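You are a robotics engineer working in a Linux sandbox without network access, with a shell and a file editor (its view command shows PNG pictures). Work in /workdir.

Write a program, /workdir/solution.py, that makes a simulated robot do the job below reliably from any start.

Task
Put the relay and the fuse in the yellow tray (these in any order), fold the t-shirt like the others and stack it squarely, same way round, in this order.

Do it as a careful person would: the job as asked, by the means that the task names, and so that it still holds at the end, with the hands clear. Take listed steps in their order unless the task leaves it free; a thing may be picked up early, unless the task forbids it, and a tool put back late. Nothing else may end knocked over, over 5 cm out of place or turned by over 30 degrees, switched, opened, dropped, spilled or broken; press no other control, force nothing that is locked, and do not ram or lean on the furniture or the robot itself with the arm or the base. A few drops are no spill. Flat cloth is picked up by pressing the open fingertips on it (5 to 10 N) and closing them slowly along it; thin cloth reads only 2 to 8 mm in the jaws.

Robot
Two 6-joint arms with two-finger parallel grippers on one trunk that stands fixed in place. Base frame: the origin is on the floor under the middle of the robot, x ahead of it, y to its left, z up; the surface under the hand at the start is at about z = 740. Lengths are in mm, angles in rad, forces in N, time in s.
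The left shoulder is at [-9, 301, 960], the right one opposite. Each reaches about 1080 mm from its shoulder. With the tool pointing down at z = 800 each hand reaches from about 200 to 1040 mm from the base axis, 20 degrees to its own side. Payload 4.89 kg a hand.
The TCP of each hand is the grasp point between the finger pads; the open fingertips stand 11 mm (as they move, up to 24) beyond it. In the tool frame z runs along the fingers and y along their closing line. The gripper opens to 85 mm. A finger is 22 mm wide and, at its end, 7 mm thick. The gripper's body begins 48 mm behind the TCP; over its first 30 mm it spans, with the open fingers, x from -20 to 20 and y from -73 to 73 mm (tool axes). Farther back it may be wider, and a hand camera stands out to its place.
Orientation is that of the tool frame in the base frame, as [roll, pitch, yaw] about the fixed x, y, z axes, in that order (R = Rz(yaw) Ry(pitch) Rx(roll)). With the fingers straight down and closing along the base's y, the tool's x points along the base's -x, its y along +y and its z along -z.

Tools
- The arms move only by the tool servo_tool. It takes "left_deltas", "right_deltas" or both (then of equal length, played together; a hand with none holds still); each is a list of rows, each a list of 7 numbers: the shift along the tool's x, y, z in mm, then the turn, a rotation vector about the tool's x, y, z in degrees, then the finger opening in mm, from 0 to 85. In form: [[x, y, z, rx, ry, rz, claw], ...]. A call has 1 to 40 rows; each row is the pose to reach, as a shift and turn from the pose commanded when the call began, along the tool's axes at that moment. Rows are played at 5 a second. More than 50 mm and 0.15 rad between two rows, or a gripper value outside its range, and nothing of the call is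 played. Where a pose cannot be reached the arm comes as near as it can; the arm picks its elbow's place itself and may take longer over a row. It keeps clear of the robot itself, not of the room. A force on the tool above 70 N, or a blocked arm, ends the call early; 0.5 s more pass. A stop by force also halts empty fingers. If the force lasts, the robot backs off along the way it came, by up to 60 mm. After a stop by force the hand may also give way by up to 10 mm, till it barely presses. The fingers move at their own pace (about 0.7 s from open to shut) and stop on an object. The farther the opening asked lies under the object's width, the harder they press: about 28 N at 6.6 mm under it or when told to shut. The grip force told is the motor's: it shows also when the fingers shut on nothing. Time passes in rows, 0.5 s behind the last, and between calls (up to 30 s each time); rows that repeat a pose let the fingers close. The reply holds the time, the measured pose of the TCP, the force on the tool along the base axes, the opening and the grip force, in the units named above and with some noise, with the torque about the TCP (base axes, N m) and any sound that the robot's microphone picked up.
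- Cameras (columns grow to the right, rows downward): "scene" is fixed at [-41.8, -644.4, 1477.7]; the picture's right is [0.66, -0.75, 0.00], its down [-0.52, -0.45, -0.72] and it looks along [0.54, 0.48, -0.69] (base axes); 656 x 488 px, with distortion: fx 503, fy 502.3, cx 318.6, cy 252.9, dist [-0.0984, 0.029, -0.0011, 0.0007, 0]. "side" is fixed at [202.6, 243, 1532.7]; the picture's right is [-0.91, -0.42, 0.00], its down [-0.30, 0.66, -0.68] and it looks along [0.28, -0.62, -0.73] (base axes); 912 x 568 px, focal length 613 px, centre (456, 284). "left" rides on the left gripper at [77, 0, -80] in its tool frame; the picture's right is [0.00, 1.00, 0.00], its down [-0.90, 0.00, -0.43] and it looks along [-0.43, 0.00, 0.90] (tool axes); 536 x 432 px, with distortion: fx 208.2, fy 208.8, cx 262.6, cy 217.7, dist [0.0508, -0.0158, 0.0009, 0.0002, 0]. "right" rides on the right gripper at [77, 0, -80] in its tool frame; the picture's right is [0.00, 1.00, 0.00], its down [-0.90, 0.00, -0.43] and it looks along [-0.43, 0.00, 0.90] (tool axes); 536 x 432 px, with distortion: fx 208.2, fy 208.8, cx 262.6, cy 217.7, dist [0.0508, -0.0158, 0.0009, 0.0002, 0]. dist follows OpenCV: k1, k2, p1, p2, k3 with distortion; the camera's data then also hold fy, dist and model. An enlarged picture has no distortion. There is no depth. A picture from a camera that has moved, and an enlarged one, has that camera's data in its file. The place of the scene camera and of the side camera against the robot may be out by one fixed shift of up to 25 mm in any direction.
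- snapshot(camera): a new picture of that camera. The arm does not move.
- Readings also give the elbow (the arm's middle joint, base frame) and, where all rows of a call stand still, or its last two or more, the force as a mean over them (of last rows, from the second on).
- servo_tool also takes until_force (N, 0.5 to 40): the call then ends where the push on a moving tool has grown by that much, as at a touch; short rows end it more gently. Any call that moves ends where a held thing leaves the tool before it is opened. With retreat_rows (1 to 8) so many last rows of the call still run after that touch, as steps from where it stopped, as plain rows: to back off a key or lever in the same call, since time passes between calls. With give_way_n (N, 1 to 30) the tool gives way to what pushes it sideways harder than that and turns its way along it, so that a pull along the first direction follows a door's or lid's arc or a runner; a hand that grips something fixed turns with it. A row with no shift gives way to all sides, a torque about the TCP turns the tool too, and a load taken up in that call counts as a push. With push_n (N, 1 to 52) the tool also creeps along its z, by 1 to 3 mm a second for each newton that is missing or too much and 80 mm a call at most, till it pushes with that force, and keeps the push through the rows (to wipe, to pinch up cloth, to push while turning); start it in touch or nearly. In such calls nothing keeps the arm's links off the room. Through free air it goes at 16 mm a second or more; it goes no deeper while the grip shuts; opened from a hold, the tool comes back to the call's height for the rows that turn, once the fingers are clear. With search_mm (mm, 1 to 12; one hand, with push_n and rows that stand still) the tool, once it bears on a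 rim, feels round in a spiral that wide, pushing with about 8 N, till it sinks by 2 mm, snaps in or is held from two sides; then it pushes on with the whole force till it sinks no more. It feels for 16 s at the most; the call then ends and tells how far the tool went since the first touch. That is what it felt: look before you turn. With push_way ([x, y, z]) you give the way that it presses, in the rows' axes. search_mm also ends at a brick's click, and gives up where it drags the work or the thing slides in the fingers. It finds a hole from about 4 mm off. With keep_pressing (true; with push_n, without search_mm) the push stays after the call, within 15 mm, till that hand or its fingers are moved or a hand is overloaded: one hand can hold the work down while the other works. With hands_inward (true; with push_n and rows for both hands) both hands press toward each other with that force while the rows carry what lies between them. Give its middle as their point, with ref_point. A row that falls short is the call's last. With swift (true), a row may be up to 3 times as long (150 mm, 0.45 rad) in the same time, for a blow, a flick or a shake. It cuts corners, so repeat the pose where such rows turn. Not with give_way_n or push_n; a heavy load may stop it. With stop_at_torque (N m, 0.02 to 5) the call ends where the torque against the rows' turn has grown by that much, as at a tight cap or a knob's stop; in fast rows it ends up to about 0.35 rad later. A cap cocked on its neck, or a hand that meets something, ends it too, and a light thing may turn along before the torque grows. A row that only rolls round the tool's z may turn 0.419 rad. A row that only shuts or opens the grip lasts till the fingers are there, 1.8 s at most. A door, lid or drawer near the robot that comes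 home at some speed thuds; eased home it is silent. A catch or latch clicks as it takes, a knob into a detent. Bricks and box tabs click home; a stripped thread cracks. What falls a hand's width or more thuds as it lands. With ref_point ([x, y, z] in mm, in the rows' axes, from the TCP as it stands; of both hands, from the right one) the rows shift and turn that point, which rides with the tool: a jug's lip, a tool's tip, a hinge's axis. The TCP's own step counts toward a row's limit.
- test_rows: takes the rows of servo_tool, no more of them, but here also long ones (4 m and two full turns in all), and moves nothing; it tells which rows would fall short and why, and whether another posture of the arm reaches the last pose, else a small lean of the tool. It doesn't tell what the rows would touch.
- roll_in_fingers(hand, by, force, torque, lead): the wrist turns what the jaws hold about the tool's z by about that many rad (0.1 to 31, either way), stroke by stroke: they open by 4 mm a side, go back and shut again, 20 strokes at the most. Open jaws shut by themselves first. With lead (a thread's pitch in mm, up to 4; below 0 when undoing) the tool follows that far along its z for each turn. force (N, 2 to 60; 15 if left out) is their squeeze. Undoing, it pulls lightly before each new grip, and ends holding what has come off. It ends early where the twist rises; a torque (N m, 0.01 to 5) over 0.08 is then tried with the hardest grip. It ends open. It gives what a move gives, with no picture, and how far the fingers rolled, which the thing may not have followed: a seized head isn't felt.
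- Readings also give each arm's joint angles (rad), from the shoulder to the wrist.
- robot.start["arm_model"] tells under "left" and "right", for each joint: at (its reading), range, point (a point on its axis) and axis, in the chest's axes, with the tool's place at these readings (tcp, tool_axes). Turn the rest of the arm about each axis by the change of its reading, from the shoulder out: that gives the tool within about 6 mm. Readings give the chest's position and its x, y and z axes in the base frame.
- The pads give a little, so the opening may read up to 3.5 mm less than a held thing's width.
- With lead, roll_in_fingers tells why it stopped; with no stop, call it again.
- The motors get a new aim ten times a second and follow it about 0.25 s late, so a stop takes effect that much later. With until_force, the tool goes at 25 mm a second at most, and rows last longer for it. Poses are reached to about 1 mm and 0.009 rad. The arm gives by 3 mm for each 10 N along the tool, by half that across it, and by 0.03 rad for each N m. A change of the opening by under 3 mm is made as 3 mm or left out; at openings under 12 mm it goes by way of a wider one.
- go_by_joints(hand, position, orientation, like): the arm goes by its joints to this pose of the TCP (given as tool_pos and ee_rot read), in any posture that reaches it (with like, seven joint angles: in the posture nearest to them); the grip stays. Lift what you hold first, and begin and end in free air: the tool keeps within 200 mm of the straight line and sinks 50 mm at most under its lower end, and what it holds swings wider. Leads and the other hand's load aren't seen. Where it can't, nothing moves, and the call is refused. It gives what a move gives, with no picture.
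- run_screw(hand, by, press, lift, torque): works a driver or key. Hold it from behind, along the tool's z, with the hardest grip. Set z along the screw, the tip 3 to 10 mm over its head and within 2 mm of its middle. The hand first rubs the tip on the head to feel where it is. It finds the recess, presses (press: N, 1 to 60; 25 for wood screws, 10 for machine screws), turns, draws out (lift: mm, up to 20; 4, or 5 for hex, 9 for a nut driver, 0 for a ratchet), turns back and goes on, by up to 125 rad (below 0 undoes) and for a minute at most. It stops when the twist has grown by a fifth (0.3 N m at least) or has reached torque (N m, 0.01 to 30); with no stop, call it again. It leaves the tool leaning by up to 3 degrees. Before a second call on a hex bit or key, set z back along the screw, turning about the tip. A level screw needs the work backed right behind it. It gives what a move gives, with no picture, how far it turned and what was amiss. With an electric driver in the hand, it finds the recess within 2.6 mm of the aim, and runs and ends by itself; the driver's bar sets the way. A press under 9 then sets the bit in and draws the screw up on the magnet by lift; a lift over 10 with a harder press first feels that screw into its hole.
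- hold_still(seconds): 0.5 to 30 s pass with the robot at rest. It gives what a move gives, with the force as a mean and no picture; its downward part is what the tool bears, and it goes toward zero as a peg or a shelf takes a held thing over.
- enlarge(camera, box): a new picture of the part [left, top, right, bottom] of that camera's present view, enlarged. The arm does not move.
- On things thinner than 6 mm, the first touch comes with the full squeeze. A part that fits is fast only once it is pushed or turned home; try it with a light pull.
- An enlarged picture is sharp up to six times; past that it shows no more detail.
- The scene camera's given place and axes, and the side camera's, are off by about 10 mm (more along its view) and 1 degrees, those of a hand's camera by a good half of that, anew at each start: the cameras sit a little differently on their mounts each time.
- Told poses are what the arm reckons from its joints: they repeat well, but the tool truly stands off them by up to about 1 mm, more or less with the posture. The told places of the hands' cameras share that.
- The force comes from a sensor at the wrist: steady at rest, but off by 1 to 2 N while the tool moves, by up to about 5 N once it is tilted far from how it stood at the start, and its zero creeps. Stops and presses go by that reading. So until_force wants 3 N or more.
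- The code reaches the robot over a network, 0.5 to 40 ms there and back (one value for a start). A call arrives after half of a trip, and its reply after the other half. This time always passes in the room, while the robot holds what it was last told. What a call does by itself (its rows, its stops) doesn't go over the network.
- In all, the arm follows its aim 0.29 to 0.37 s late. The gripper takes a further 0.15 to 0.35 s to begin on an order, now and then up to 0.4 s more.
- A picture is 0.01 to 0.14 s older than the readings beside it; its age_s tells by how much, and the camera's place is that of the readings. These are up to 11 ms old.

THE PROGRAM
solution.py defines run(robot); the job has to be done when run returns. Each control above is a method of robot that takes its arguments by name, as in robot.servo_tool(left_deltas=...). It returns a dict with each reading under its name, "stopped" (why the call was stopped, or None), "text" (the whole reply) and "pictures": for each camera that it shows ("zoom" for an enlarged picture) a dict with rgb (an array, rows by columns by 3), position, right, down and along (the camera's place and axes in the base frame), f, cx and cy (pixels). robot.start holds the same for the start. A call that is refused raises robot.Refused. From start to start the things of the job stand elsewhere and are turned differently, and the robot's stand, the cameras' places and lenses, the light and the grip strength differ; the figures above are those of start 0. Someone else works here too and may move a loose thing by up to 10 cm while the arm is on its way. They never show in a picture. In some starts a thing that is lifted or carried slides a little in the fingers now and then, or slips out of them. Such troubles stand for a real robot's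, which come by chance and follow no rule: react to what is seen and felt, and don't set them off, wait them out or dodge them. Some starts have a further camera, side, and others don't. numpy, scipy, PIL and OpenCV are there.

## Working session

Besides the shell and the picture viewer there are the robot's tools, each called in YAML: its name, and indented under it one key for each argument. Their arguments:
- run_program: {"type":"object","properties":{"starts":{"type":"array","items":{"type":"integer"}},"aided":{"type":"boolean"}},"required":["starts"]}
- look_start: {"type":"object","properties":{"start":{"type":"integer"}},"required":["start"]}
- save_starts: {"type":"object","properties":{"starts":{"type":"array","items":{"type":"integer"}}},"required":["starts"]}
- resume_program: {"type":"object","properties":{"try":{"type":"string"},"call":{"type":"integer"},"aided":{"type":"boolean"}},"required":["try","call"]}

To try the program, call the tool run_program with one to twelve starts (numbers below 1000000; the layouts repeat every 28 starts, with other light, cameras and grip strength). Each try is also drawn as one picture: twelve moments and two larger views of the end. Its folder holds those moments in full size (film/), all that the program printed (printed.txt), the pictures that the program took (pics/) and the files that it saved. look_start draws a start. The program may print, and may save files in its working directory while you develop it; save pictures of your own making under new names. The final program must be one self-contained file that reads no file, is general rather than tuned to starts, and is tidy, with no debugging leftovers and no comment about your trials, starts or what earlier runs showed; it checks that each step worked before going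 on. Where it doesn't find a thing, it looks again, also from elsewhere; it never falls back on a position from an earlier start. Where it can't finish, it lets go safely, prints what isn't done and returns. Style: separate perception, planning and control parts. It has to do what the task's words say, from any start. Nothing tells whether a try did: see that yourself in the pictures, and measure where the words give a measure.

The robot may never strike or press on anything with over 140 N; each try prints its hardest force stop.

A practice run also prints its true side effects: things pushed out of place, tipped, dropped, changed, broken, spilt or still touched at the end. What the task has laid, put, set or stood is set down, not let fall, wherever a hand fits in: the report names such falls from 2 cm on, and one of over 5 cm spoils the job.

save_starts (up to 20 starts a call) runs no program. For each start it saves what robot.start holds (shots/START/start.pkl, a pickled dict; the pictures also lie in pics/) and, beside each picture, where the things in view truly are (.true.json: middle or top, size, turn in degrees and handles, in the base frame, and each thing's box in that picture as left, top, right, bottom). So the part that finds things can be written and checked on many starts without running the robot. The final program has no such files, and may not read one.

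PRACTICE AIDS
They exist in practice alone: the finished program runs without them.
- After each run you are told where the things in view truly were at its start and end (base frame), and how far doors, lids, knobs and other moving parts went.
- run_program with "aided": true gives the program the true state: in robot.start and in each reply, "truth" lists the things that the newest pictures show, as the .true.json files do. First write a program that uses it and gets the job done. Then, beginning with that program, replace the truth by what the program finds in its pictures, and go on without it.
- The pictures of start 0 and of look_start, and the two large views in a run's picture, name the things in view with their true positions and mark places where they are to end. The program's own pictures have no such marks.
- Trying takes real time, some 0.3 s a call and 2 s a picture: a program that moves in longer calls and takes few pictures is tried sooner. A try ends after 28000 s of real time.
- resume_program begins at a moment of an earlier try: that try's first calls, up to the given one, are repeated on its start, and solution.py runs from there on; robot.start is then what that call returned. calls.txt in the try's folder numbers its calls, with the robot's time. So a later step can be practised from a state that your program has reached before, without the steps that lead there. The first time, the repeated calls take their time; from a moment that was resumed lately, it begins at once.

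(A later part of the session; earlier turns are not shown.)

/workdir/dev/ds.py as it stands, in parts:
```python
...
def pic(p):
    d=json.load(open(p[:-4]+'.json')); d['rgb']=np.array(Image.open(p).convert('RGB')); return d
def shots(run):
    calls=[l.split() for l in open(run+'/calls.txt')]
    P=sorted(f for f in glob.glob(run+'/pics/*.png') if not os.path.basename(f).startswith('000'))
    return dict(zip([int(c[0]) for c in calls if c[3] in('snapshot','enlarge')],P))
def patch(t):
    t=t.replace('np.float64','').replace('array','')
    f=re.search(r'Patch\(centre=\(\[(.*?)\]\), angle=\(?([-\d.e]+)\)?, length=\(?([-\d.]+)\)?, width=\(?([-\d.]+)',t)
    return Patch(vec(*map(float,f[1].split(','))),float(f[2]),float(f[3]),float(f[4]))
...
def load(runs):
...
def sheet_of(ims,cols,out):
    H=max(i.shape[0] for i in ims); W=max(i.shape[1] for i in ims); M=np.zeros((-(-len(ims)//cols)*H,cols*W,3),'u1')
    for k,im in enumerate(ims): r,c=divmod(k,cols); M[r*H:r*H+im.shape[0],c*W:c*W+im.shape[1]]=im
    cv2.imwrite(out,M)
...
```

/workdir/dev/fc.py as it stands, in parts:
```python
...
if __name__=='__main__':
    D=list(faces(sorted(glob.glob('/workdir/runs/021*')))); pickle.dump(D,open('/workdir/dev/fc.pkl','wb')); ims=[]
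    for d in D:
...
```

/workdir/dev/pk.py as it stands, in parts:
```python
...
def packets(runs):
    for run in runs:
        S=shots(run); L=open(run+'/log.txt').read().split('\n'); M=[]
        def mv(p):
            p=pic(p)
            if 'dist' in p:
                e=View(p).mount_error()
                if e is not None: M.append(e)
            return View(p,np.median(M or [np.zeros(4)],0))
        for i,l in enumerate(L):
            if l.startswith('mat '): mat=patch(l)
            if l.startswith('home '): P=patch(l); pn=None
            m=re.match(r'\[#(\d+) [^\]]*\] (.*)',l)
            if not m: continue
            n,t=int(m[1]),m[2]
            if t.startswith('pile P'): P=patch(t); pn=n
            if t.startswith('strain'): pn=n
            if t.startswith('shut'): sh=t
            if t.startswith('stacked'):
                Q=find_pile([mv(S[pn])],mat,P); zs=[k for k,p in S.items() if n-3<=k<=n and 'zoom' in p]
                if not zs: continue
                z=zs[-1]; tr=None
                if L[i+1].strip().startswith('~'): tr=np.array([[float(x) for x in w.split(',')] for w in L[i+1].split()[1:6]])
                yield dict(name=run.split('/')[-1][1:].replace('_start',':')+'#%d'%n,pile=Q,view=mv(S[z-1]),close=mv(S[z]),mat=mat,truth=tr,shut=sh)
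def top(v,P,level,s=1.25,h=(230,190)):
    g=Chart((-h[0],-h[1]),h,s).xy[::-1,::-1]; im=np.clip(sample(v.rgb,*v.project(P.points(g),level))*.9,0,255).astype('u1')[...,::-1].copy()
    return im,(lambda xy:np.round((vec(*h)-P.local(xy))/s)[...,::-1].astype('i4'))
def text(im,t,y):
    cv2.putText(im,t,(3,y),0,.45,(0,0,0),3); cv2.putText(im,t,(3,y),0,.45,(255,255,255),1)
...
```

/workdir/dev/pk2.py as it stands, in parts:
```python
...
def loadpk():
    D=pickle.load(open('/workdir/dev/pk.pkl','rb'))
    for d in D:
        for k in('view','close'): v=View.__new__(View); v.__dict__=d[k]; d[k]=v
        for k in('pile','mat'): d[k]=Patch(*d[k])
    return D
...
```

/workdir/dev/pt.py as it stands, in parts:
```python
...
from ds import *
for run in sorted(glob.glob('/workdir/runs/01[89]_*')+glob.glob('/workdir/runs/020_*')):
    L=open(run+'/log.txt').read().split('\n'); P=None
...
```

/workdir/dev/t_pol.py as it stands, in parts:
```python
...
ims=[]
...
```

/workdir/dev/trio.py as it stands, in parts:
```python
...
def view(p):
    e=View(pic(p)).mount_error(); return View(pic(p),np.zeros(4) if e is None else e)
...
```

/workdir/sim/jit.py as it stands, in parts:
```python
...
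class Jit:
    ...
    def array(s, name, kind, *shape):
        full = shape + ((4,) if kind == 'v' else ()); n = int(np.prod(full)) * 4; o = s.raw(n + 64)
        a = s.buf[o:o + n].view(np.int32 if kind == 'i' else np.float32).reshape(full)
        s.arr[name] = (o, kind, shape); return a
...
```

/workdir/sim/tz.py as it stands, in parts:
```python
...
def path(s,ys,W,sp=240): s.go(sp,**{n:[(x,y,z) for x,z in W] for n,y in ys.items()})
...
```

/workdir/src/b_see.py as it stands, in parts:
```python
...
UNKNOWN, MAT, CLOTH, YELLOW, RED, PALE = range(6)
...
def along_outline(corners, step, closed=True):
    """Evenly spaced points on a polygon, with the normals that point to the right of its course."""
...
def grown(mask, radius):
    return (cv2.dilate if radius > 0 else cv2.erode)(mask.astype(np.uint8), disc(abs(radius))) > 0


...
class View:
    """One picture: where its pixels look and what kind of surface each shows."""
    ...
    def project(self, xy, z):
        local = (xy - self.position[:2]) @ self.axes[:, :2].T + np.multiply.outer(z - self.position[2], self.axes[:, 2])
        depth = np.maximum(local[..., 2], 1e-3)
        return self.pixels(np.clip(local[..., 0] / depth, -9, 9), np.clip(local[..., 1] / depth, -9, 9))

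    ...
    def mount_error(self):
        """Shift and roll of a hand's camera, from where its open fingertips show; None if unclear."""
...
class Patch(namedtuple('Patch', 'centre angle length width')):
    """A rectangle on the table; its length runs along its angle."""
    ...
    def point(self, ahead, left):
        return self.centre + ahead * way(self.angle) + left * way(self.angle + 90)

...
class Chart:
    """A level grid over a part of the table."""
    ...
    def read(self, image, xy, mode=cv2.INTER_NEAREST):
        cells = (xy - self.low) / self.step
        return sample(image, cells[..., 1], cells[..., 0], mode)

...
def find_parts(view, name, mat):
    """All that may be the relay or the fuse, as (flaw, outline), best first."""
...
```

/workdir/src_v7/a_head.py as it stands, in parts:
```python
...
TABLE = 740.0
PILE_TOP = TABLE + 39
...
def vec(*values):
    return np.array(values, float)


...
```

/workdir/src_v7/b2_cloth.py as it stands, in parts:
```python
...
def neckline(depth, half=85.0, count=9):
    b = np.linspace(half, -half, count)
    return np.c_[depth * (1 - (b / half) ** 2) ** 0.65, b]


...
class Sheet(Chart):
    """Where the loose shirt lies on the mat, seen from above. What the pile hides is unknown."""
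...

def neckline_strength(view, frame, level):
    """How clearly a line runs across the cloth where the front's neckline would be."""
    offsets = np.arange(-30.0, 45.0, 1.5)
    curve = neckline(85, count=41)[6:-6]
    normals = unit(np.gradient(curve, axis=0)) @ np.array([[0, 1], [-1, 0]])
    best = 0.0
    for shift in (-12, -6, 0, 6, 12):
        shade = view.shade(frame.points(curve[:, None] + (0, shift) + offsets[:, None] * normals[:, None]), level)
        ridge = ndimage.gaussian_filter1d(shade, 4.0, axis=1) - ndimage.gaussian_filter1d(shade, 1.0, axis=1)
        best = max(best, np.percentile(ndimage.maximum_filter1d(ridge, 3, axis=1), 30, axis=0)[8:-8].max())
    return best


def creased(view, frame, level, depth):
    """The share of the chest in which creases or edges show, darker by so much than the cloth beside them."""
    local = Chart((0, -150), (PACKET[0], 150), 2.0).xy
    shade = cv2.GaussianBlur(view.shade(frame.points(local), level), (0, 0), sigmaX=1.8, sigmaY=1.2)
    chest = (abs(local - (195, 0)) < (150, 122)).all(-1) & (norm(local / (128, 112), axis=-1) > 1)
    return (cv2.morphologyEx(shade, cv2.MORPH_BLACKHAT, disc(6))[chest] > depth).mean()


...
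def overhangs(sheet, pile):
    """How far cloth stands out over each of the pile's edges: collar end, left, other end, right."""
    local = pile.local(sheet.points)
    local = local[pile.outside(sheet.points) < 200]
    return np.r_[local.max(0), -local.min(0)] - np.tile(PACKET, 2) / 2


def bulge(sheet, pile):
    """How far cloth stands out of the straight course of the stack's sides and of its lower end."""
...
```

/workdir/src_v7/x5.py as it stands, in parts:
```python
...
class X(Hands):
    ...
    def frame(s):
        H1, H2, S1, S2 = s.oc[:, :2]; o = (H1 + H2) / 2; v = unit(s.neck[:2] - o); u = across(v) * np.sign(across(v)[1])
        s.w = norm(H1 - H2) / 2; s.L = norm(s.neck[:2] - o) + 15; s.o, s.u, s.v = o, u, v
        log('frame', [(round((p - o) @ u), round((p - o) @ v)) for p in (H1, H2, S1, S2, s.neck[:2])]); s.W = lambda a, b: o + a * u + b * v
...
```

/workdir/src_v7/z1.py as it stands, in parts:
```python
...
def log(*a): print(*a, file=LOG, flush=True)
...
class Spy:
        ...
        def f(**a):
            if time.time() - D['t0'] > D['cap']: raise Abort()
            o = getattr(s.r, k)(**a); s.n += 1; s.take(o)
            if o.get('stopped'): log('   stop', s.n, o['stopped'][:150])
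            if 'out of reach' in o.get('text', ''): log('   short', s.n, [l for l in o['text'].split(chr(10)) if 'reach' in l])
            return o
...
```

View /workdir/view/a.jpg

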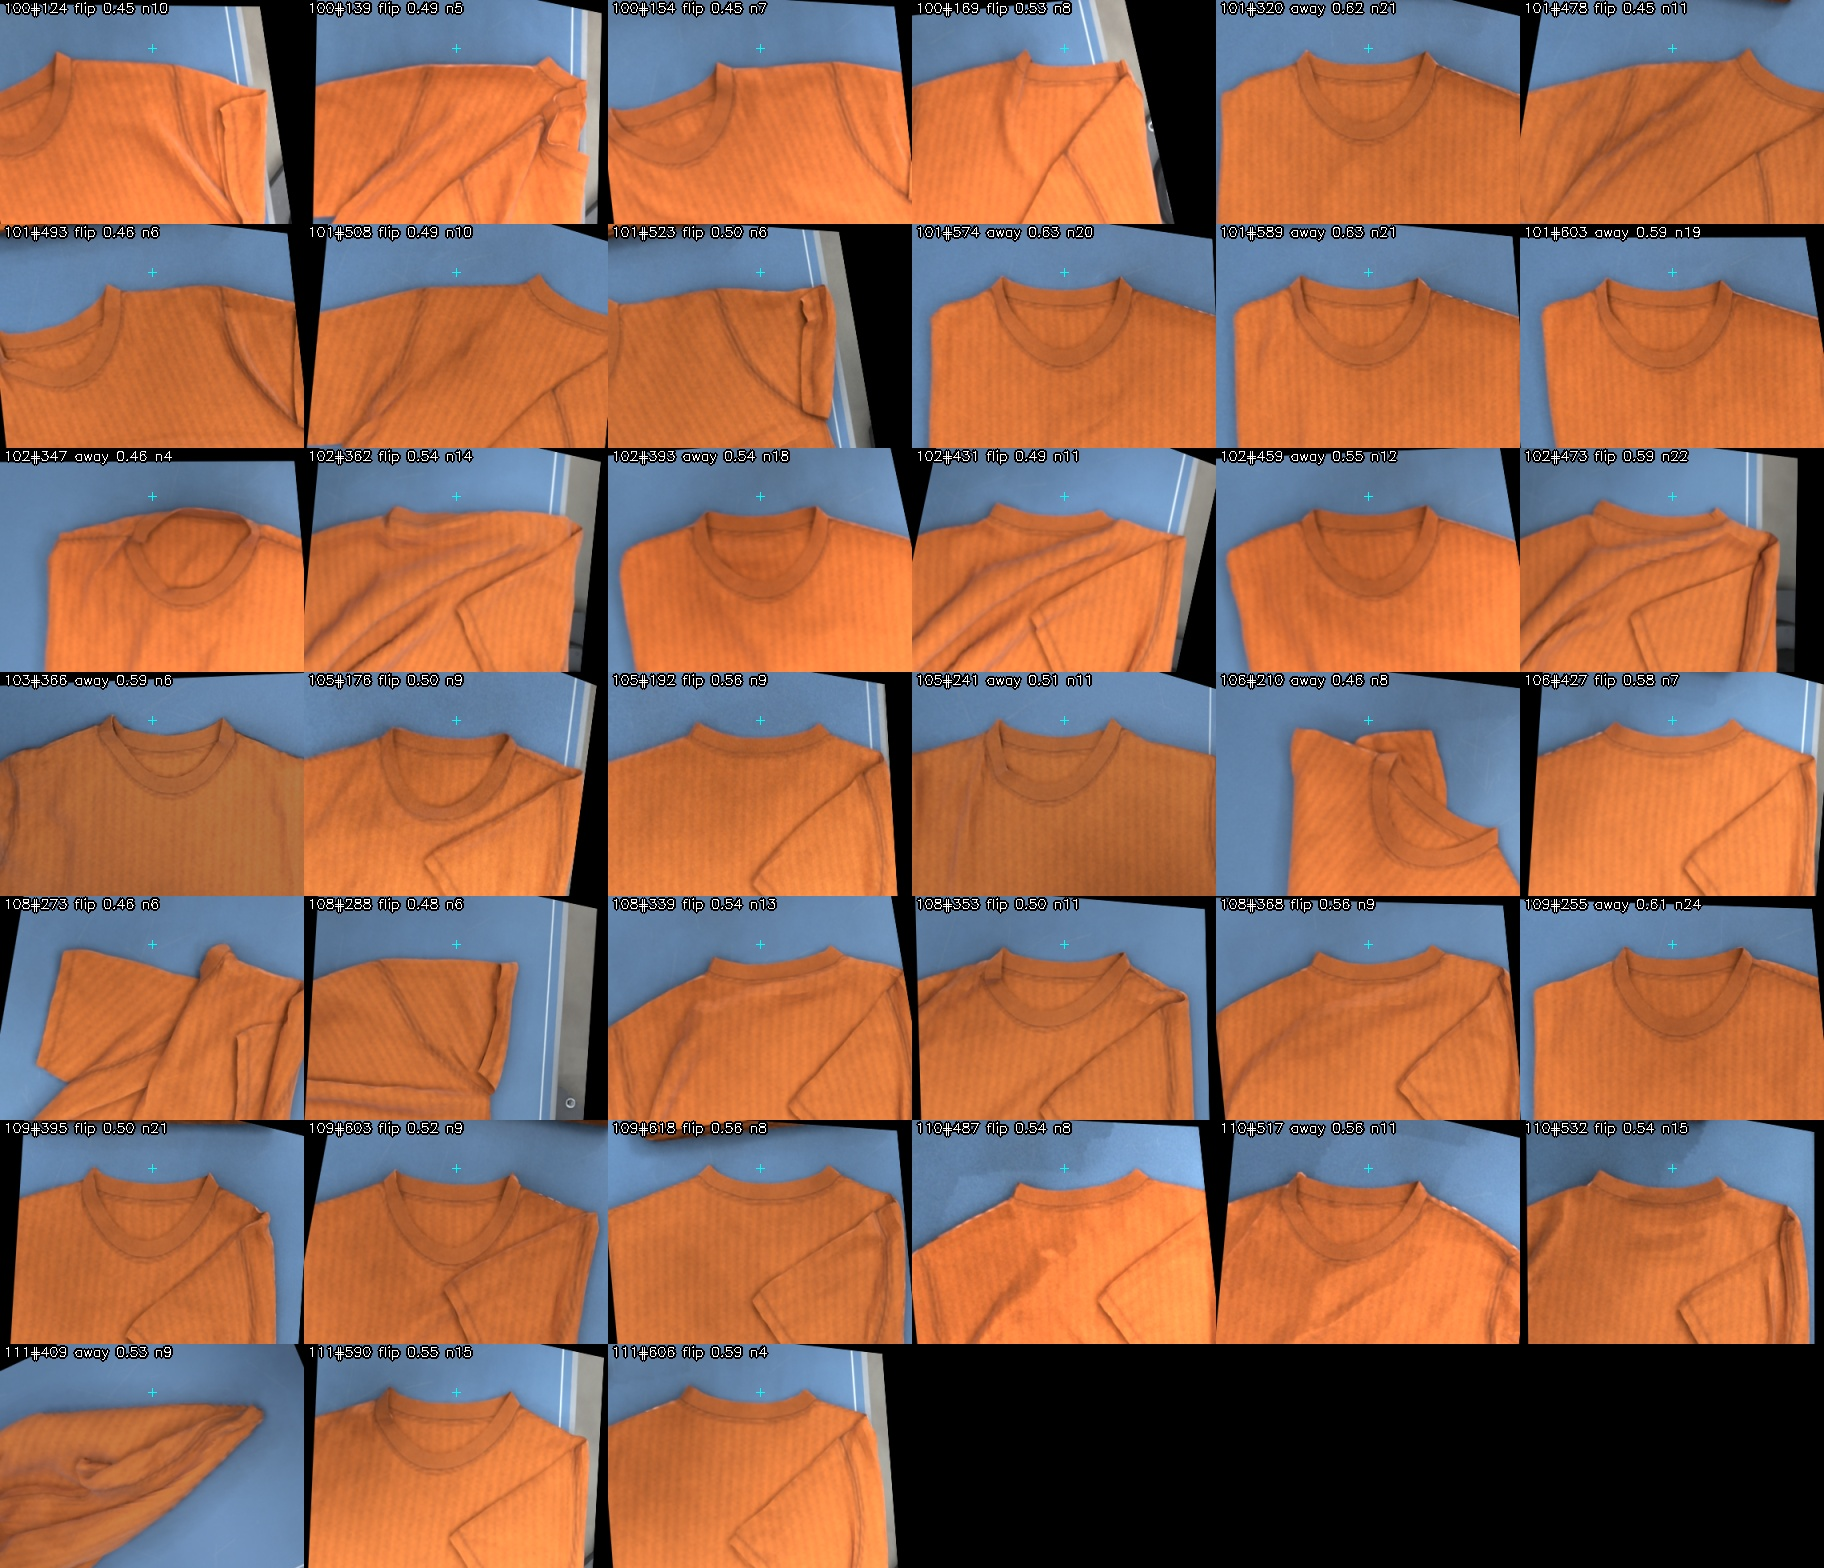

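```bash
cd /workdir && cat > dev/fc2.py <<'EOF'
import sys,time; sys.path.insert(0,'/workdir/dev')
from pk import *
class Fake:
    def __init__(s,rgb): s.rgb=rgb; s.c=Chart((-60,-190),(220,190),1.0)
    def shade(s,xy,z): return np.log(s.c.read(s.rgb[...,1],xy,cv2.INTER_LINEAR)+5)
    def kinds(s,xy,z): return np.where(s.c.read((s.rgb[...,0]>1.3*s.rgb[...,2]).astype('u1'),xy)>0,CLOTH,0)
def find_neckline(view, frame, level, reach, depth=100, sig=1.3, pc=25):
    chart = Chart((-10, -reach - 100), (150, reach + 100), 1.5)
    spots = frame.points(chart.xy)
    shade = cv2.GaussianBlur(view.shade(spots, level), (0, 0), sig)
    inside = grown(view.kinds(spots, level) == CLOTH, -3)
    bends = np.dstack([cv2.Sobel(shade, cv2.CV_32F, *order) * inside for order in ((0, 2), (1, 1), (2, 0))])
    shifts, found = Chart((-24, -reach), (31, reach + 1), 3.0).xy.reshape(-1, 2), []
    for half, turn in itertools.product((74, 86), (-9, 0, 9)):
        curve = Patch(vec(depth / 2, 0), turn, 0, 0).points(neckline(depth, half, 15)[1:-1] - (depth / 2, 0))
        points, normals = along_outline(curve, 7.0, closed=False)
        weights = np.c_[normals[:, 0] ** 2, 2 * normals.prod(1), normals[:, 1] ** 2]
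        ridge = np.max([(chart.read(bends, points + d * normals + shifts[:, None], cv2.INTER_LINEAR) * weights).sum(-1) for d in (-3.6, -1.8, 0, 1.8, 3.6)], 0)
        strength = np.percentile(ridge, pc, axis=1)
        found.append((strength.max(), shifts[strength.argmax()], curve))
    return max(found, key=lambda f: f[0])
if __name__=='__main__':
    D=pickle.load(open('/workdir/dev/fc.pkl','rb')); F=Patch(vec(0,0),0,0,0); t=time.time()
    for d in D: d['r']=find_neckline(Fake(d['rgb']),F,0,54)
    print((time.time()-t)/len(D)); D.sort(key=lambda d:d['r'][0]); print([round(d['r'][0]*1000) for d in D]); ims=[]
    for d in D[int(sys.argv[1]):int(sys.argv[2])]:
        im=cv2.resize(np.clip(d['rgb']*.9,0,255).astype('u1')[...,::-1],None,fx=.6,fy=.6,interpolation=cv2.INTER_AREA)
        for p in d['r'][2]+d['r'][1]: cv2.circle(im,(int((p[1]+190)*.6),int((p[0]+60)*.6)),1,(0,255,0),-1)
        text(im,'%s %s %.0f (%.0f)'%(d['name'],d['last'],d['r'][0]*1000,d['old']*1000),12); ims.append(im)
    sheet_of(ims,8,'/workdir/view/a.jpg')
EOF
python3 dev/fc2.py 16 72
```

```text
0.030622109954739796
[12, 12, 12, 12, 13, 13, 13, 13, 13, 14, 14, 14, 14, 14, 15, 15, 15, 15, 15, 16, 16, 16, 17, 17, 17, 17, 17, 17, 18, 18, 18, 18, 19, 19, 19, 19, 19, 19, 19, 20, 20, 20, 21, 21, 21, 21, 22, 22, 23, 24, 24, 24, 29, 40, 44, 45, 49, 49, 50, 50, 51, 53, 54, 54, 55, 55, 55, 56, 56, 56, 57, 57, 58, 58, 58, 59, 59, 59, 59, 59, 59, 59, 60, 60, 61, 61, 61, 62, 62, 62, 62, 62, 62, 62, 62, 63, 63, 63, 63, 64, 64, 64, 64, 65, 65, 65, 65, 66, 66, 66, 66, 66, 66, 66, 66, 66, 66, 66, 67, 67, 67, 67, 67, 67, 68, 68, 68, 68, 69, 69, 69, 69, 69, 70, 70, 70, 70, 71, 71, 71, 71, 72, 72, 72, 73, 73, 73, 74, 74, 75, 75, 76, 78, 79, 79, 79, 81, 81, 82, 90, 90, 97]
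```

View /workdir/view/a.jpg

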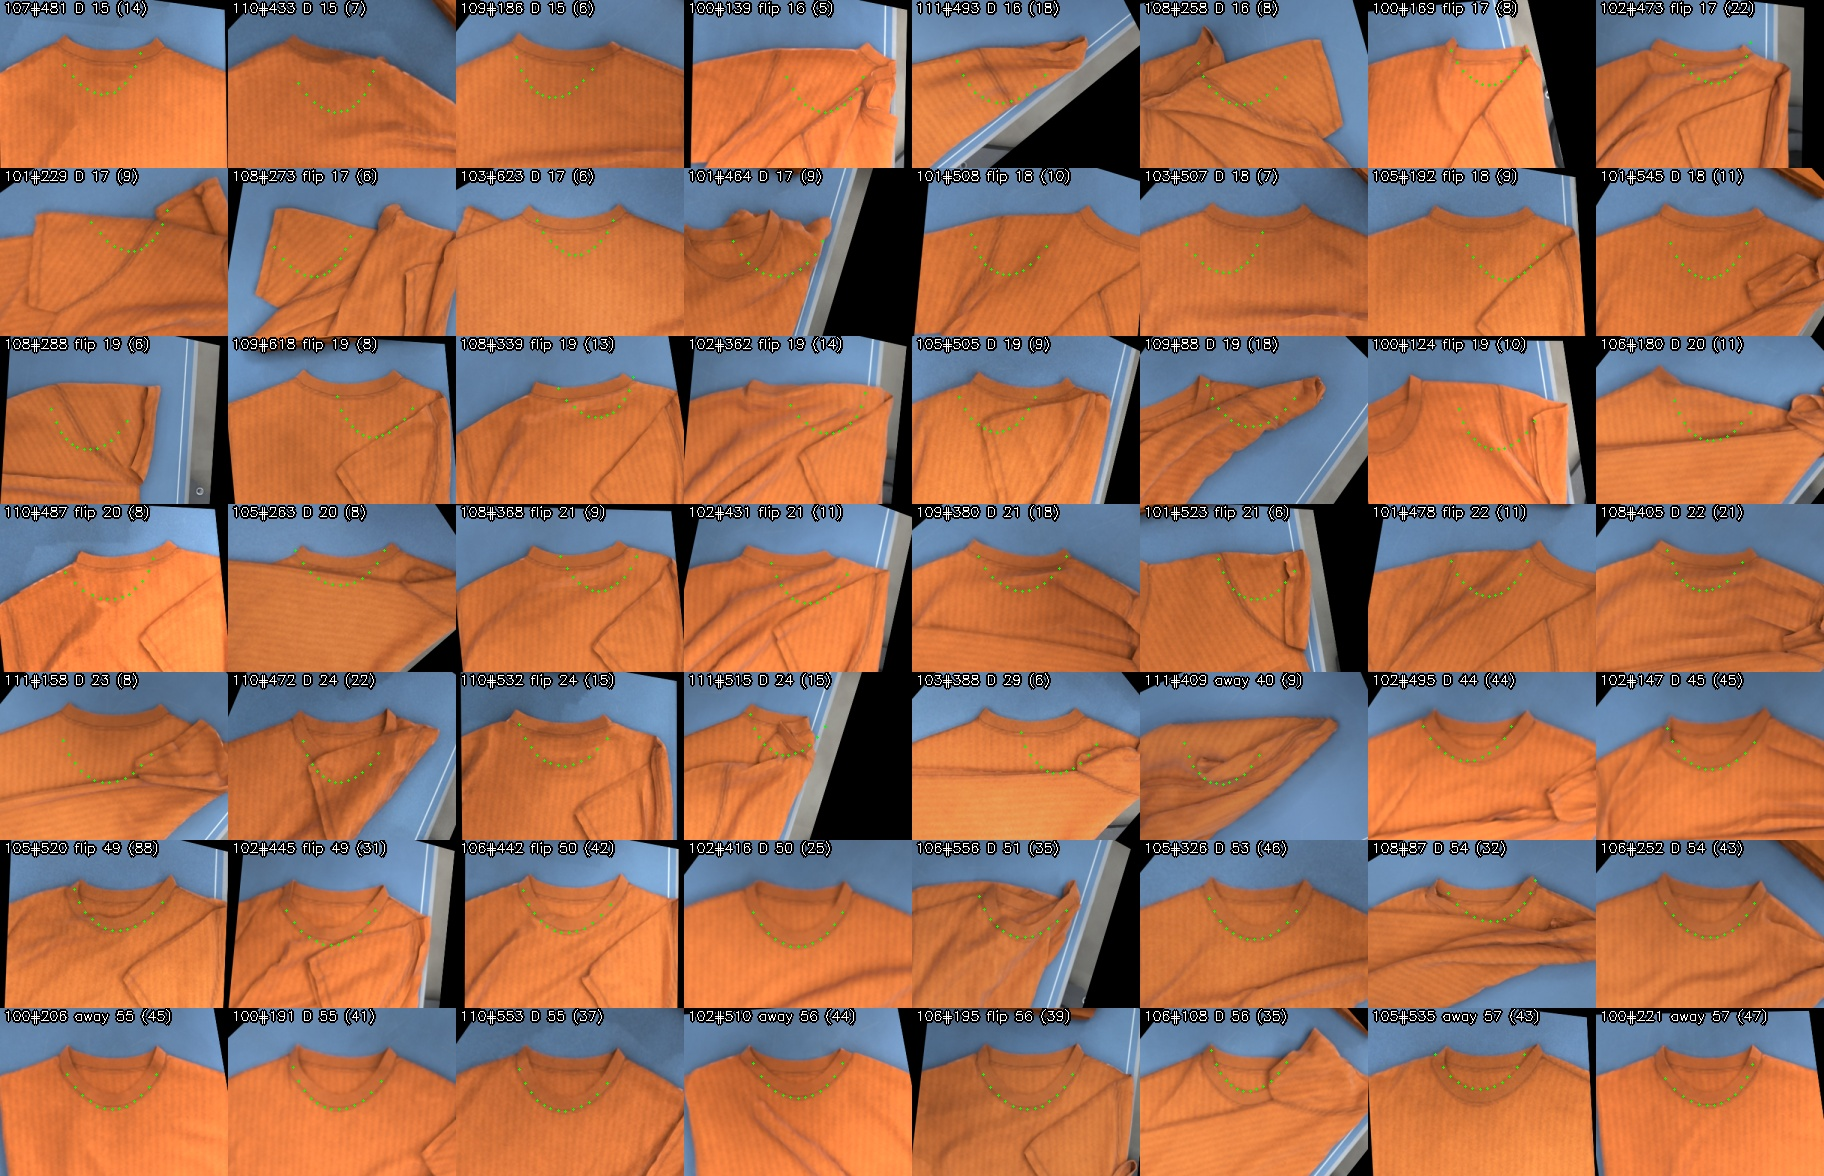

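```bash
cd /workdir && diff -rq src src_v7; cat mk.sh; sed -n 1,168p src/d_plan.py
```

```text
Files src/b_see.py and src_v7/b_see.py differ
Files src/f_job.py and src_v7/f_job.py differ
#!/bin/bash
cd /workdir/src; F="a_head.py b_see.py b2_cloth.py c_kin.py d_plan.py d2_plan.py e_ctl.py f_job.py g_shirt.py h_run.py"
cat $F | grep -v '^ *note(' > ../final.py
cat $F z1.py > ../devsol.py
if [ "$1" = final ]; then cp ../final.py ../solution.py; else cp ../devsol.py ../solution.py; fi


# ======================================================================================
# Planning: where the hands go
# ======================================================================================
CAMERA = vec(77, 0, -80)
CAMERA_AXES = np.array([[0, 1, 0], [-0.903, 0, -0.43], [-0.43, 0, 0.903]])


def camera_pose(arm, xy, z, yaw=0.0, lean=0.0, gap=85.0):
    """The pose that puts a hand's camera at a place; it then looks along yaw, 25 degrees more than lean from down."""
    p = pose(xy, z, yaw, gap, lean * way(yaw))
    p[:3] -= tool_axes(p[None])[0] @ CAMERA
    return p


def lookout(arm, xy, distance, yaw=0.0):
    """The pose in reach from which a hand's camera looks most steeply at a spot on the table."""
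    for slant in range(10, 70, 4):
        eye = xy - distance * np.sin(np.radians(slant)) * way(yaw)
        p = camera_pose(arm, eye, TABLE + distance * np.cos(np.radians(slant)), yaw, slant - 14.0)
        if p[0] < 330 or arm.stretch(p[:3], p[LEAN]) < arm.FARTHEST - 10:
            break
    return p


def overlook(arm, points, z, wall):
    """The pose from which a hand's camera sees these points best, past its fingers; and how good that is."""
    centre = points.mean(0)
    heading = arm.heading(centre)
    turn, lean, back, height = (a.ravel() for a in np.meshgrid(
        (-90, -45, 0, 45, 90), np.arange(-30, 31, 10), np.arange(-60, 301, 60), (380, 450, 520, 600)))
    eyes = np.c_[centre - np.outer(back, way(heading)), z + height]
    poses = np.c_[eyes, heading + turn, np.outer(lean, way(heading)), np.full(len(turn), 85.0)]
    axes = tool_axes(poses)
    poses[:, :3] -= axes @ CAMERA
    seen = (np.c_[points, np.full(len(points), z)] - eyes[:, None]) @ axes @ CAMERA_AXES.T
    x, y = np.moveaxis(seen[..., :2] / np.maximum(seen[..., 2:], 1), -1, 0)
    hidden = np.maximum(np.max([abs(x) - 1.15, y - 0.19, -0.97 - y], 0).max(1), 0)
    room, links = arm.shape(poses)
    score = -900 * hidden - abs(back) / 4 - height / 10 - abs(turn) / 5 - abs(lean) / 4
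    score -= 1000 * ((room < 12) | (wall_room(links, wall) < 10) | (arm.stretch(poses[:, :3], poses[:, LEAN]) < arm.NEAREST))
    return score.max(), poses[np.argmax(score)]


def nearest_yaw(arm, xy, closing, prefer=0.0):
    """The yaw that closes the fingers along a direction, nearest to the preferred turn of the wrist."""
    middle = arm.heading(xy) + prefer
    return middle + wrap(closing - 90 - middle, 180)


def part_grasp(arm, part, square, neighbours):
    """A grasp across a small part that keeps the fingers away from what stands near it."""
    options = []
    for turn in (0, 90) if square else range(0, 180, 15):
        closing = part.angle + 90 + turn
        span = part.width if turn == 0 or not square else part.length
        p = pose(part.centre, TABLE + 27, nearest_yaw(arm, part.centre, closing), min(85, span + 26))
        fingers = part.centre + np.outer([-1.4, -1, 1, 1.4], way(closing)) * (p[GAP] / 2 + 5)
        free = min([n.outside(fingers).min() for n in neighbours] + [30])
        options.append((free - abs(p[YAW] - arm.heading(p)) / 20 - span / 2, p))
    return max(options, key=lambda o: o[0])[1]


def stages(start, goal, count):
    """So many places of a rectangle on the straight way to a goal, turning as little as its shape allows."""
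    turn = wrap(goal.angle - start.angle, 180)
    return [start._replace(centre=start.centre + k * (goal.centre - start.centre), angle=start.angle + k * turn)
            for k in np.linspace(0, 1, count)]


def tray_berth(arm, tray, mat, room):
    """The place farthest to the left to which the tray can be carried, to stand along the mat's edge."""
    rim = tray.local(along_outline(tray.corners(), 20.0)[0])
    least = min(18.0, room(tray.points(rim)).min() - 2)
    corner = mat.point(-mat.length / 2, mat.width / 2)
    spots = Chart(corner + (110, -70), corner + (520, 80), 10.0).xy.reshape(-1, 2)
    spots = spots[abs(norm(spots - (0, tray.width / 2) - arm.base[:2], axis=1) - 640) < 265]
    for xy in spots[np.argsort(0.06 * abs(spots[:, 0] - tray.centre[0]) - spots[:, 1])]:
        goal = tray._replace(centre=xy, angle=0.0)
        if room(goal.points(rim)).min() > 18 and all(room(s.points(rim)).min() > least for s in stages(tray, goal, 8)):
            return goal
    return tray


def tray_course(arm, tray, goal):
    """The poses by which a hand on the middle of a long wall takes the tray to a goal."""
    options = []
    for side in (1, -1):
        places = stages(tray, goal, 7)
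        spots = np.array([p.point(0, side * (p.width / 2 - 3)) for p in places])
        yaws = nearest_yaw(arm, spots[3], places[3].angle + 90) + vec(*(p.angle - places[3].angle for p in places))
        strain = np.maximum(0, abs(norm(spots - arm.base[:2], axis=1) - 640) - 270).max()
        options.append((10 * strain + spots[:, 1].max(), [pose(xy, TABLE + 33, yaw, 38) for xy, yaw in zip(spots, yaws)]))
    return min(options, key=lambda o: o[0])[1]


def plane(z):
    """Level points from complex numbers."""
    return np.stack([z.real, z.imag], -1)


class Pushes:
    """The pushes that slide the pile: open fingers bear on an edge; off its middle they turn the pile too."""
    GYRATION = 140.0

    def __init__(self, arm, mat, room):
        self.arm, self.mat, self.room = arm, mat, room
        side, share = (a.ravel() for a in np.meshgrid(np.arange(4), np.linspace(-1, 1, 7)))
        depth, half = vec(*PACKET)[side % 2] / 2, vec(*PACKET)[1 - side % 2] / 2 - 60
        travel = np.arange(0.0, 346, 15)
        self.normal = 1j ** side
        self.contact = self.normal * (depth + 11 + 1j * share * half)
        self.turn = np.outer(share * half / self.GYRATION ** 2, travel)
        self.shift = -self.normal[:, None] * travel * np.exp(0.5j * self.turn) * np.sinc(self.turn / 2 / np.pi)
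        box = Patch(vec(0, 0), 0.0, *PACKET).corners()
        self.border = np.vstack([box, along_outline(box, 62.0)[0]]) @ (1, 1j)

    def leeway(self, centres, angles):
        """How far the pile is from what it must not touch, and from tipping off the table."""
        room = self.room(plane(centres[..., None] + np.exp(1j * angles)[..., None] * self.border)).min(-1)
        near, right = self.mat.corners().min(0)
        return np.min([room - 18, centres.real - near - 65, centres.imag - right - 30], 0)

    def expand(self, centres, angles, least):
        """The pile's poses along every push from these, and which of them can be had."""
        frames = np.exp(1j * angles)[:, None, None]
        centres, angles = centres[:, None, None] + frames * self.shift, angles[:, None, None] + self.turn
        hands = centres + np.exp(1j * angles) * self.contact[:, None]
        hands[..., :1] += 30 * frames * self.normal[:, None]
        fingers = hands[..., None] + (1j * np.exp(1j * angles) * self.normal[:, None])[..., None] * vec(-50, 0, 50)
        out = abs(hands - complex(*self.arm.base[:2]))
        good = (self.leeway(centres, angles) > least) & (self.room(plane(fingers)).min(-1) > 22) & (out > 362) & (out < 915)
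        return centres, angles, np.logical_and.accumulate(good, -1) & (np.arange(good.shape[-1]) > 0)

    def best(self, pile, strain):
        """The first of the pushes that lower a strain most, as (push, steps); None if none pays."""
        centres, angles = np.array([complex(*pile.centre)]), np.radians([pile.angle])
        least = min(0.0, self.leeway(centres, angles)[0] - 5)
        spent, firsts, best = np.zeros(1), None, (strain(centres, angles)[0], None)
        for _ in range(4):
            centres, angles, good = self.expand(centres, angles, least)
            if not good.any():
                break
            origin, push, steps = np.nonzero(good)
            centres, angles, spent = centres[good], angles[good], spent[origin] + 7 + steps / 4
            firsts = np.c_[push, steps] if firsts is None else firsts[origin]
            cost = spent + strain(centres, angles)
            order = np.argsort(cost)[:30000]
            if cost[order[0]] < best[0]:
                best = cost[order[0]], firsts[order[0]]
            cells = np.round(np.c_[plane(centres[order]) / 45, angles[order] / 0.25])
            keep = order[np.sort(np.unique(cells, axis=0, return_index=True)[1])[:260]]
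            centres, angles, spent, firsts = centres[keep], angles[keep], spent[keep], firsts[keep]
        return best[1]

    def course(self, pile, push, steps):
        """The hand's poses before, along and after a push, and where the pile should then be."""
        frame, turns = np.exp(1j * np.radians(pile.angle)), self.turn[push, :steps + 1]
        centres = complex(*pile.centre) + frame * self.shift[push, :steps + 1]
        spots = plane(centres + frame * np.exp(1j * turns) * self.contact[push])
        normals = plane(frame * np.exp(1j * turns) * self.normal[push])
        spots = np.vstack([spots[0] + 30 * normals[0], spots, spots[-1] + 20 * normals[-1]])
        yaws = angle_of(-normals[0]) + np.degrees(np.r_[0, turns, turns[-1]])
        spins = yaws - self.arm.heading(spots)
        yaws += min(range(-540, 541, 180), key=lambda turn: abs(spins + turn).max() + 12 * (turn % 360 > 0))
        return [pose(xy, TABLE + 17, yaw, 85) for xy, yaw in zip(spots, yaws)], \
            pile._replace(centre=plane(centres[-1]), angle=pile.angle + np.degrees(turns[-1]))
```

```bash
cd /workdir && python3 - <<'EOF'
s=open('src/b2_cloth.py').read()
old=s[s.index('def neckline_strength'):s.index('def creased')]
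new='''def find_neckline(view, frame, level):
    """How far down and aside from its place in a frame the seam of the front's neckline shows; None if it does not."""
    chart = Chart((-10, -154), (150, 154), 1.5)
    spots = frame.points(chart.xy)
    shade, inside = cv2.GaussianBlur(view.shade(spots, level), (0, 0), 1.3), grown(view.kinds(spots, level) == CLOTH, -3)
    bends = np.dstack([cv2.Sobel(shade, cv2.CV_32F, *order) * inside for order in ((0, 2), (1, 1), (2, 0))])
    shifts, found = Chart((-24, -54), (37, 55), 3.0).xy.reshape(-1, 2), []
    for half, turn in itertools.product((74, 86), (-9, 0, 9)):
        seam = Patch(vec(50, 0), turn, 0, 0).points(neckline(100, half, 15)[1:-1] - (50, 0))
        points, normals = along_outline(seam, 7.0, closed=False)
        weights = np.c_[normals[:, 0] ** 2, 2 * normals.prod(1), normals[:, 1] ** 2]
        ridge = np.max([(chart.read(bends, points + d * normals + shifts[:, None], cv2.INTER_LINEAR) * weights).sum(-1)
                        for d in np.linspace(-3.6, 3.6, 5)], 0)
        found.append(np.percentile(ridge, 25, axis=1))
    strength = np.max(found, 0)
    return shifts[np.argmax(strength)] if strength.max() > 0.036 else None


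'''
open('src/b2_cloth.py','w').write(s.replace(old,new))
EOF
cat > dev/pk3.py <<'EOF'
import sys; sys.path.insert(0,'/workdir/dev')
from pk2 import loadpk
from pk import *
level=PILE_TOP+14
for d in loadpk():
    P=d['pile']; sh=Sheet([d['view']],d['mat']._replace(length=1100,width=1500),None,level-4); F=Patch(P.point(186,0),P.angle+180,0,0)
    print(d['name'],overhangs(sh,P).round(),round(bulge(sh,P)),find_neckline(d['close'],F,level),'%.3f'%creased(d['close'],F,level,.11))
EOF
python3 dev/pk3.py; grep -n -B4 -A2 "move was cut" runs/021_start109/log.txt | cut -c1-330 | head -14; head -20 runs/021_start111/printed.txt
```

```text
18:18#191 [-4. -9. -7. 14.] 6 [3. 6.] 0.000
18:22#232 [ -6.   9. -10.  67.] 51 [12. 27.] 0.048
18:22#248 [-4. 14. 45.  6.] 19 [ 6. 39.] 0.009
19:12#197 [-0.  5. 83. -1.] 5 [-6. -3.] 0.030
19:12#323 [-4. -2. 76. -3.] 3 [-6.  6.] 0.013
19:15#319 [ 1.  3. 11.  6.] 8 [-3.  6.] 0.000
19:2#330 [-7. 15. -0.  5.] 4 [-18.   3.] 0.010
19:5#249 [ 5.  3. 10.  4.] 8 [-18.  -3.] 0.003
19:6#200 [13.  6. 30. -2.] 10 [-12.   0.] 0.005
20:0#218 [  3.  15. -12.   5.] 16 [-3. 12.] 0.012
20:20#294 [ 1.  4. -8.  2.] 2 [ 0. -6.] 0.002
20:4#188 [-5. -3. 49. -3.] 11 [  6. -12.] 0.009
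20:7#163 [ 1. -2. -6.  4.] 3 [3. 3.] 0.000
21:100#280 [-14. -13.  51.   5.] 12 [ 15. -27.] 0.015
21:100#427 [-11.  -3.   8.   3.] 5 [  9. -18.] 0.000
21:101#179 [-9. -7. 29.  6.] 7 [36. -9.] 0.007
21:101#370 [-16.  -5.  -0.   6.] 4 [18. -6.] 0.000
21:101#682 [-13.  -8.  19.   2.] 6 [ 18. -21.] 0.001
21:102#208 [-17.   7.  18.  -3.] 4 [ 12. -36.] 0.005
21:102#566 [-17.  10.  26.   3.] 10 [ 15. -48.] 0.012
21:103#191 [-9. -4. -2.  6.] 3 [ 9. -9.] 0.000
21:103#706 [-10.   7.  -9.   8.] 9 [ 12. -18.] 0.000
21:104#195 [-21.  -5.  44.  12.] 7 [-9. -3.] 0.005
21:105#421 [-20.   7.  33.  -2.] 10 [ 36. -12.] 0.015
21:105#590 [-19.   5.  27.  10.] 6 [  9. -24.] 0.000
21:106#329 [-1.  2. -6. -3.] 4 [  3. -30.] 0.001
21:106#508 [-18.  11.   5.  -0.] 3 [18.  3.] 0.004
21:107#299 [-2. -5. 45. -5.] 4 [ 6. -6.] 0.006
21:107#417 [-16.   8.  24.  -2.] 9 [ 18. -21.] 0.014
21:107#557 [-16.  -6.  52.  -5.] 3 [ 27. -39.] 0.083
21:108#193 [-17.  -5.  -5.   0.] 4 [-21.  -6.] 0.027
21:108#535 [-18.   2.  -5.  -3.] 4 [15. -3.] 0.004
21:109#302 [-11.  -8.   0.  11.] 3 [  0. -39.] 0.004
21:109#454 [-4. -4.  6. 14.] 7 [12. -6.] 0.000
21:109#697 [-10.  -4.   3.   6.] 4 [18.  0.] 0.004
21:110#223 [-19.  -4.  43.  -1.] 6 [ 36. -18.] 0.046
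21:110#355 [-26.  -9.   9.   5.] 4 [27.  0.] 0.037
21:110#605 [-12.  -6.  -2.   5.] 3 [  3. -15.] 0.009
21:111#685 [-14.  -3.   7.  -1.] 4 [  3. -33.] 0.001
100-[#217 t=316.7 real=4683] flat? 0.5 [664.5 678.  684. ] [227.  228.5] [-189.5 -203. ] crease 0.025 |
101-[#217 t=316.7 real=4683] tuck 37 {'short': 0} {'right': ([ 330.3, -170. ,  762.9,   -1.7,   -2. ,    0.1,   44. ]), 'left': ([ 702.5, -180.8,  762.5,   -1.7,    0. ,   -0. ,   44. ])} |
102-[#219 t=320.4 real=4706] down | L 702 -181 763 -2 0 -0 F-1,0,6 g43.9 R 330 -170 763 -2 -2 0 F1,0,17 g46.3
103-   stop 220 stopped in row 9 (right hand): the force on the tool passed its limit at 70 N (the readings are from after the stop); the commanded pose is now the me
104:[#221 t=323.2 real=4760] TROUBLE a move was cut short: stopped in row 9 (right hand): the force on the tool passed its limit at 70 N (the readings are from after the stop); the commanded pose is now the measured one | L 702 -198 767 -1 -0 0 F-0,0,2 g3.1 R 337 -196 766 -2 -1 -0 F-2,-1,6 g3.6
105-py", line 1612, in pinch_pair
106-    self.pinch(held, {h: 0.6 * unit(held[OTHER[h]][:2] - p[:2]) + inward for h, p in held.items()}, thickness)
--
114-  File "solution.py", line 1592, in shut
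115-    self.hands.run(rows)
116-    ~~~~~~~~~~~~~~^^^^^^
117-  File "solution.py", line 1138, in run
118:    raise Trouble('a move was cut short: %s' % why)
119:<run_path>.Trouble: a move was cut short: stopped in row 9 (right hand): the force on the tool passed its limit at 70 N (the readings are from after the stop); the commanded pose is now the measured one
Trying again: the fuse is no longer where it was.
Trying again: the fuse is no longer where it was.
Not done: putting the relay and the fuse in the tray, as the fuse is not to be seen.
The shirt needs another try: the shirt slipped from the fingers.
The shirt needs another try: the shirt slipped from the fingers.
The shirt needs another try: the shirt slipped from the fingers.
The shirt needs another try: the shirt does not lie smooth with its collar on top.
Not done: folding and stacking the shirt, as it does not come to lie neatly.
```

```bash
cd /workdir && python3 - <<'EOF'
import sys; sys.path.insert(0,'/workdir/dev')
from ds import *
run='/workdir/runs/021_start111'; S=shots(run); ims=[]
L=open(run+'/log.txt').read().split('\n'); mat=patch([l for l in L if l.startswith('mat ')][0])
for k in [k for k in S if 4<k<50][:16]:
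    p=pic(S[k]); v=View(p); im=p['rgb'][...,::-1].copy()
    for f,b in find_parts(v,'fuse',mat)[:3]:
        u,w=v.project(b.centre[None],TABLE+23); cv2.circle(im,(int(u[0]),int(w[0])),14,(0,255,0),1); cv2.putText(im,'%.2f %.0fx%.0f'%(f,b.length,b.width),(int(u[0])+12,int(w[0])),0,.5,(0,0,255),1)
    cv2.putText(im,'#%d'%k,(4,16),0,.6,(255,255,255),2); ims.append(cv2.resize(im[:330],None,fx=.85,fy=.85,interpolation=cv2.INTER_AREA))
sheet_of(ims,4,'/workdir/view/a.jpg')
EOF
```

```text
(no output)
```

View /workdir/view/a.jpg

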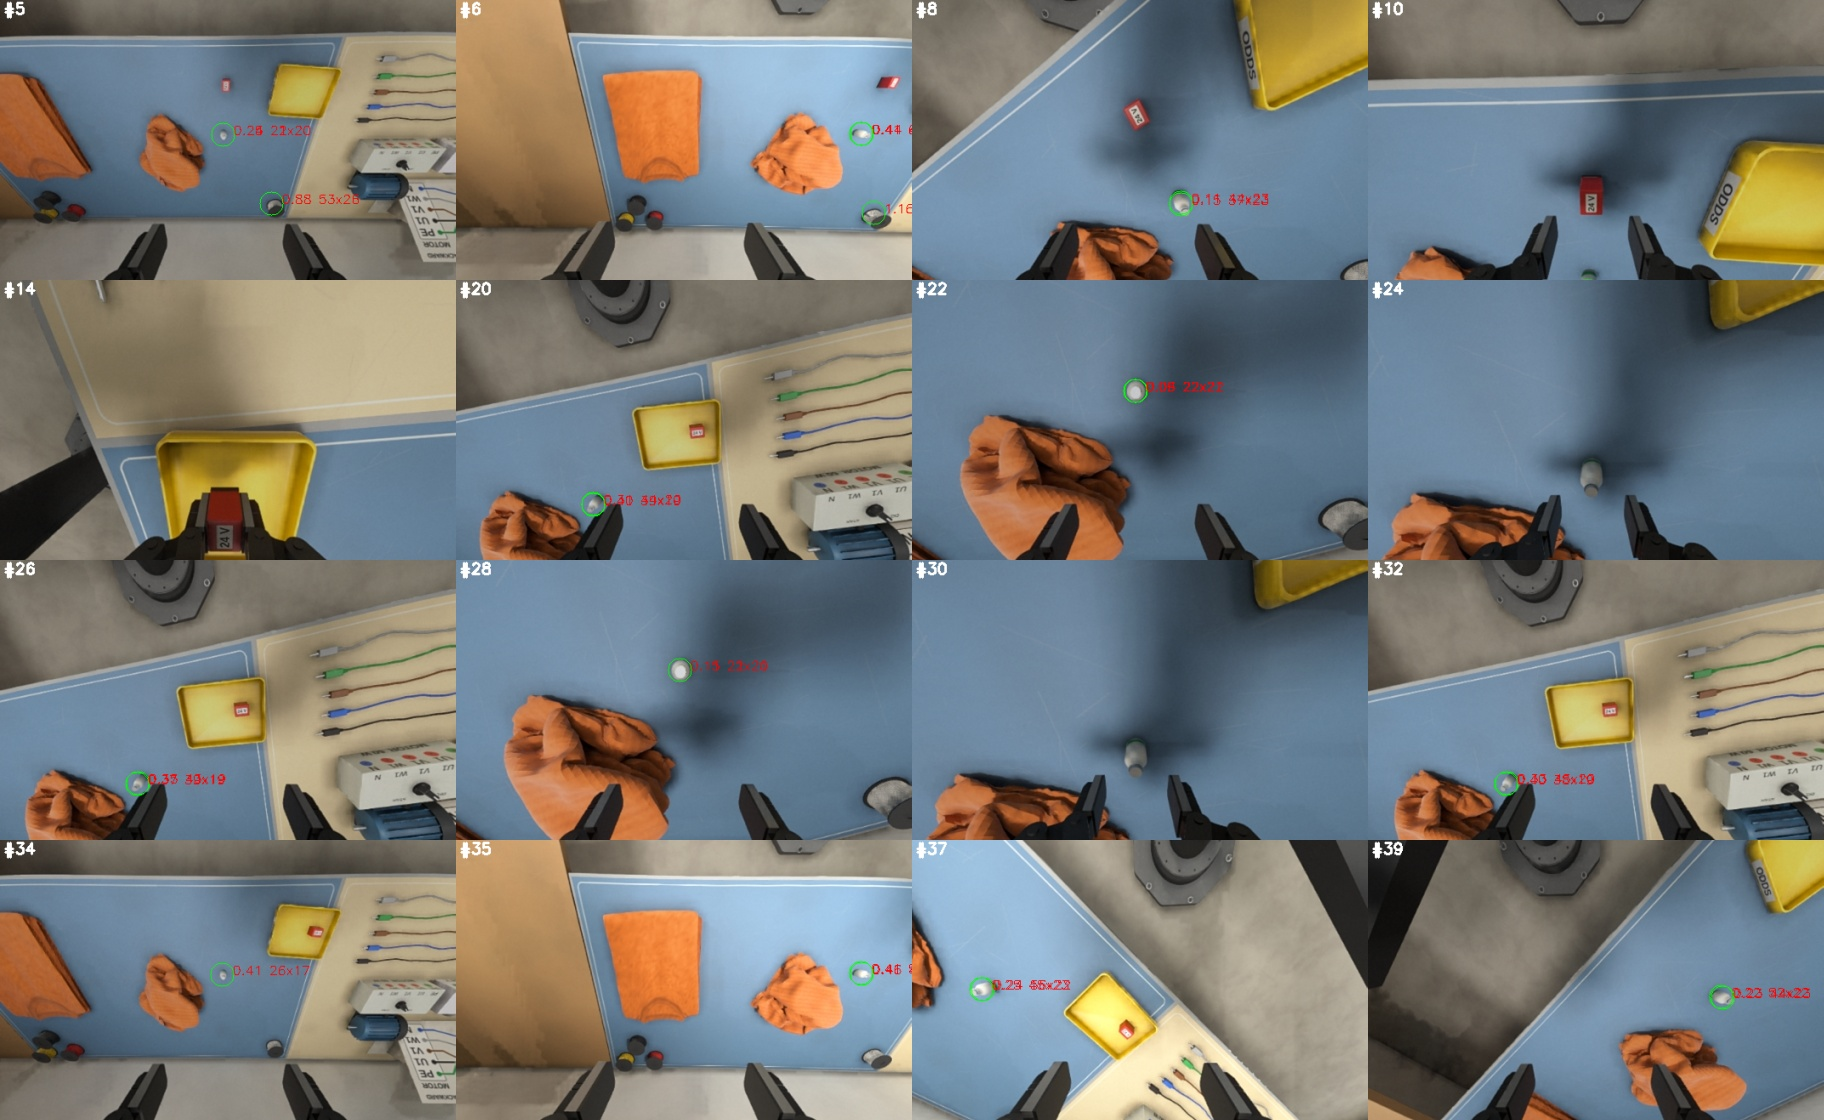

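```bash
cd /workdir && cat > dev/tk.py <<'EOF'
import sys; sys.path.insert(0,'/workdir/dev')
from pk import *
ims=[]
for run in sorted(glob.glob('/workdir/runs/020_*')+glob.glob('/workdir/runs/021*')):
    S=shots(run); L=open(run+'/log.txt').read().split('\n')
    for l in L:
        m=re.match(r'\[#(\d+) [^\]]*\] (.*)',l)
        if not m: continue
        n,t=int(m[1]),m[2]
        if t.startswith('tucked'): F=patch(t); tn=n
        if t.startswith('stacked'):
            p=pic(S[tn]); e=View(p).mount_error(); v=View(p,np.zeros(4) if e is None else e); o=find_neckline(v,F,TABLE+6)
            G=Patch(F.point(180,0),F.angle+180,0,0); im,px=top(v,G,TABLE+6,2.4,(230,330))
            for b in (0,140): cv2.polylines(im,[px(np.array([F.point(-20,b),F.point(380,b)]))],False,(255,255,0))
            text(im,'%s#%d %s'%(run.split('start')[1],n,o),12); ims.append(im)
sheet_of(ims,6,'/workdir/view/a.jpg')
EOF
python3 dev/tk.py
```

```text
(no output)
```

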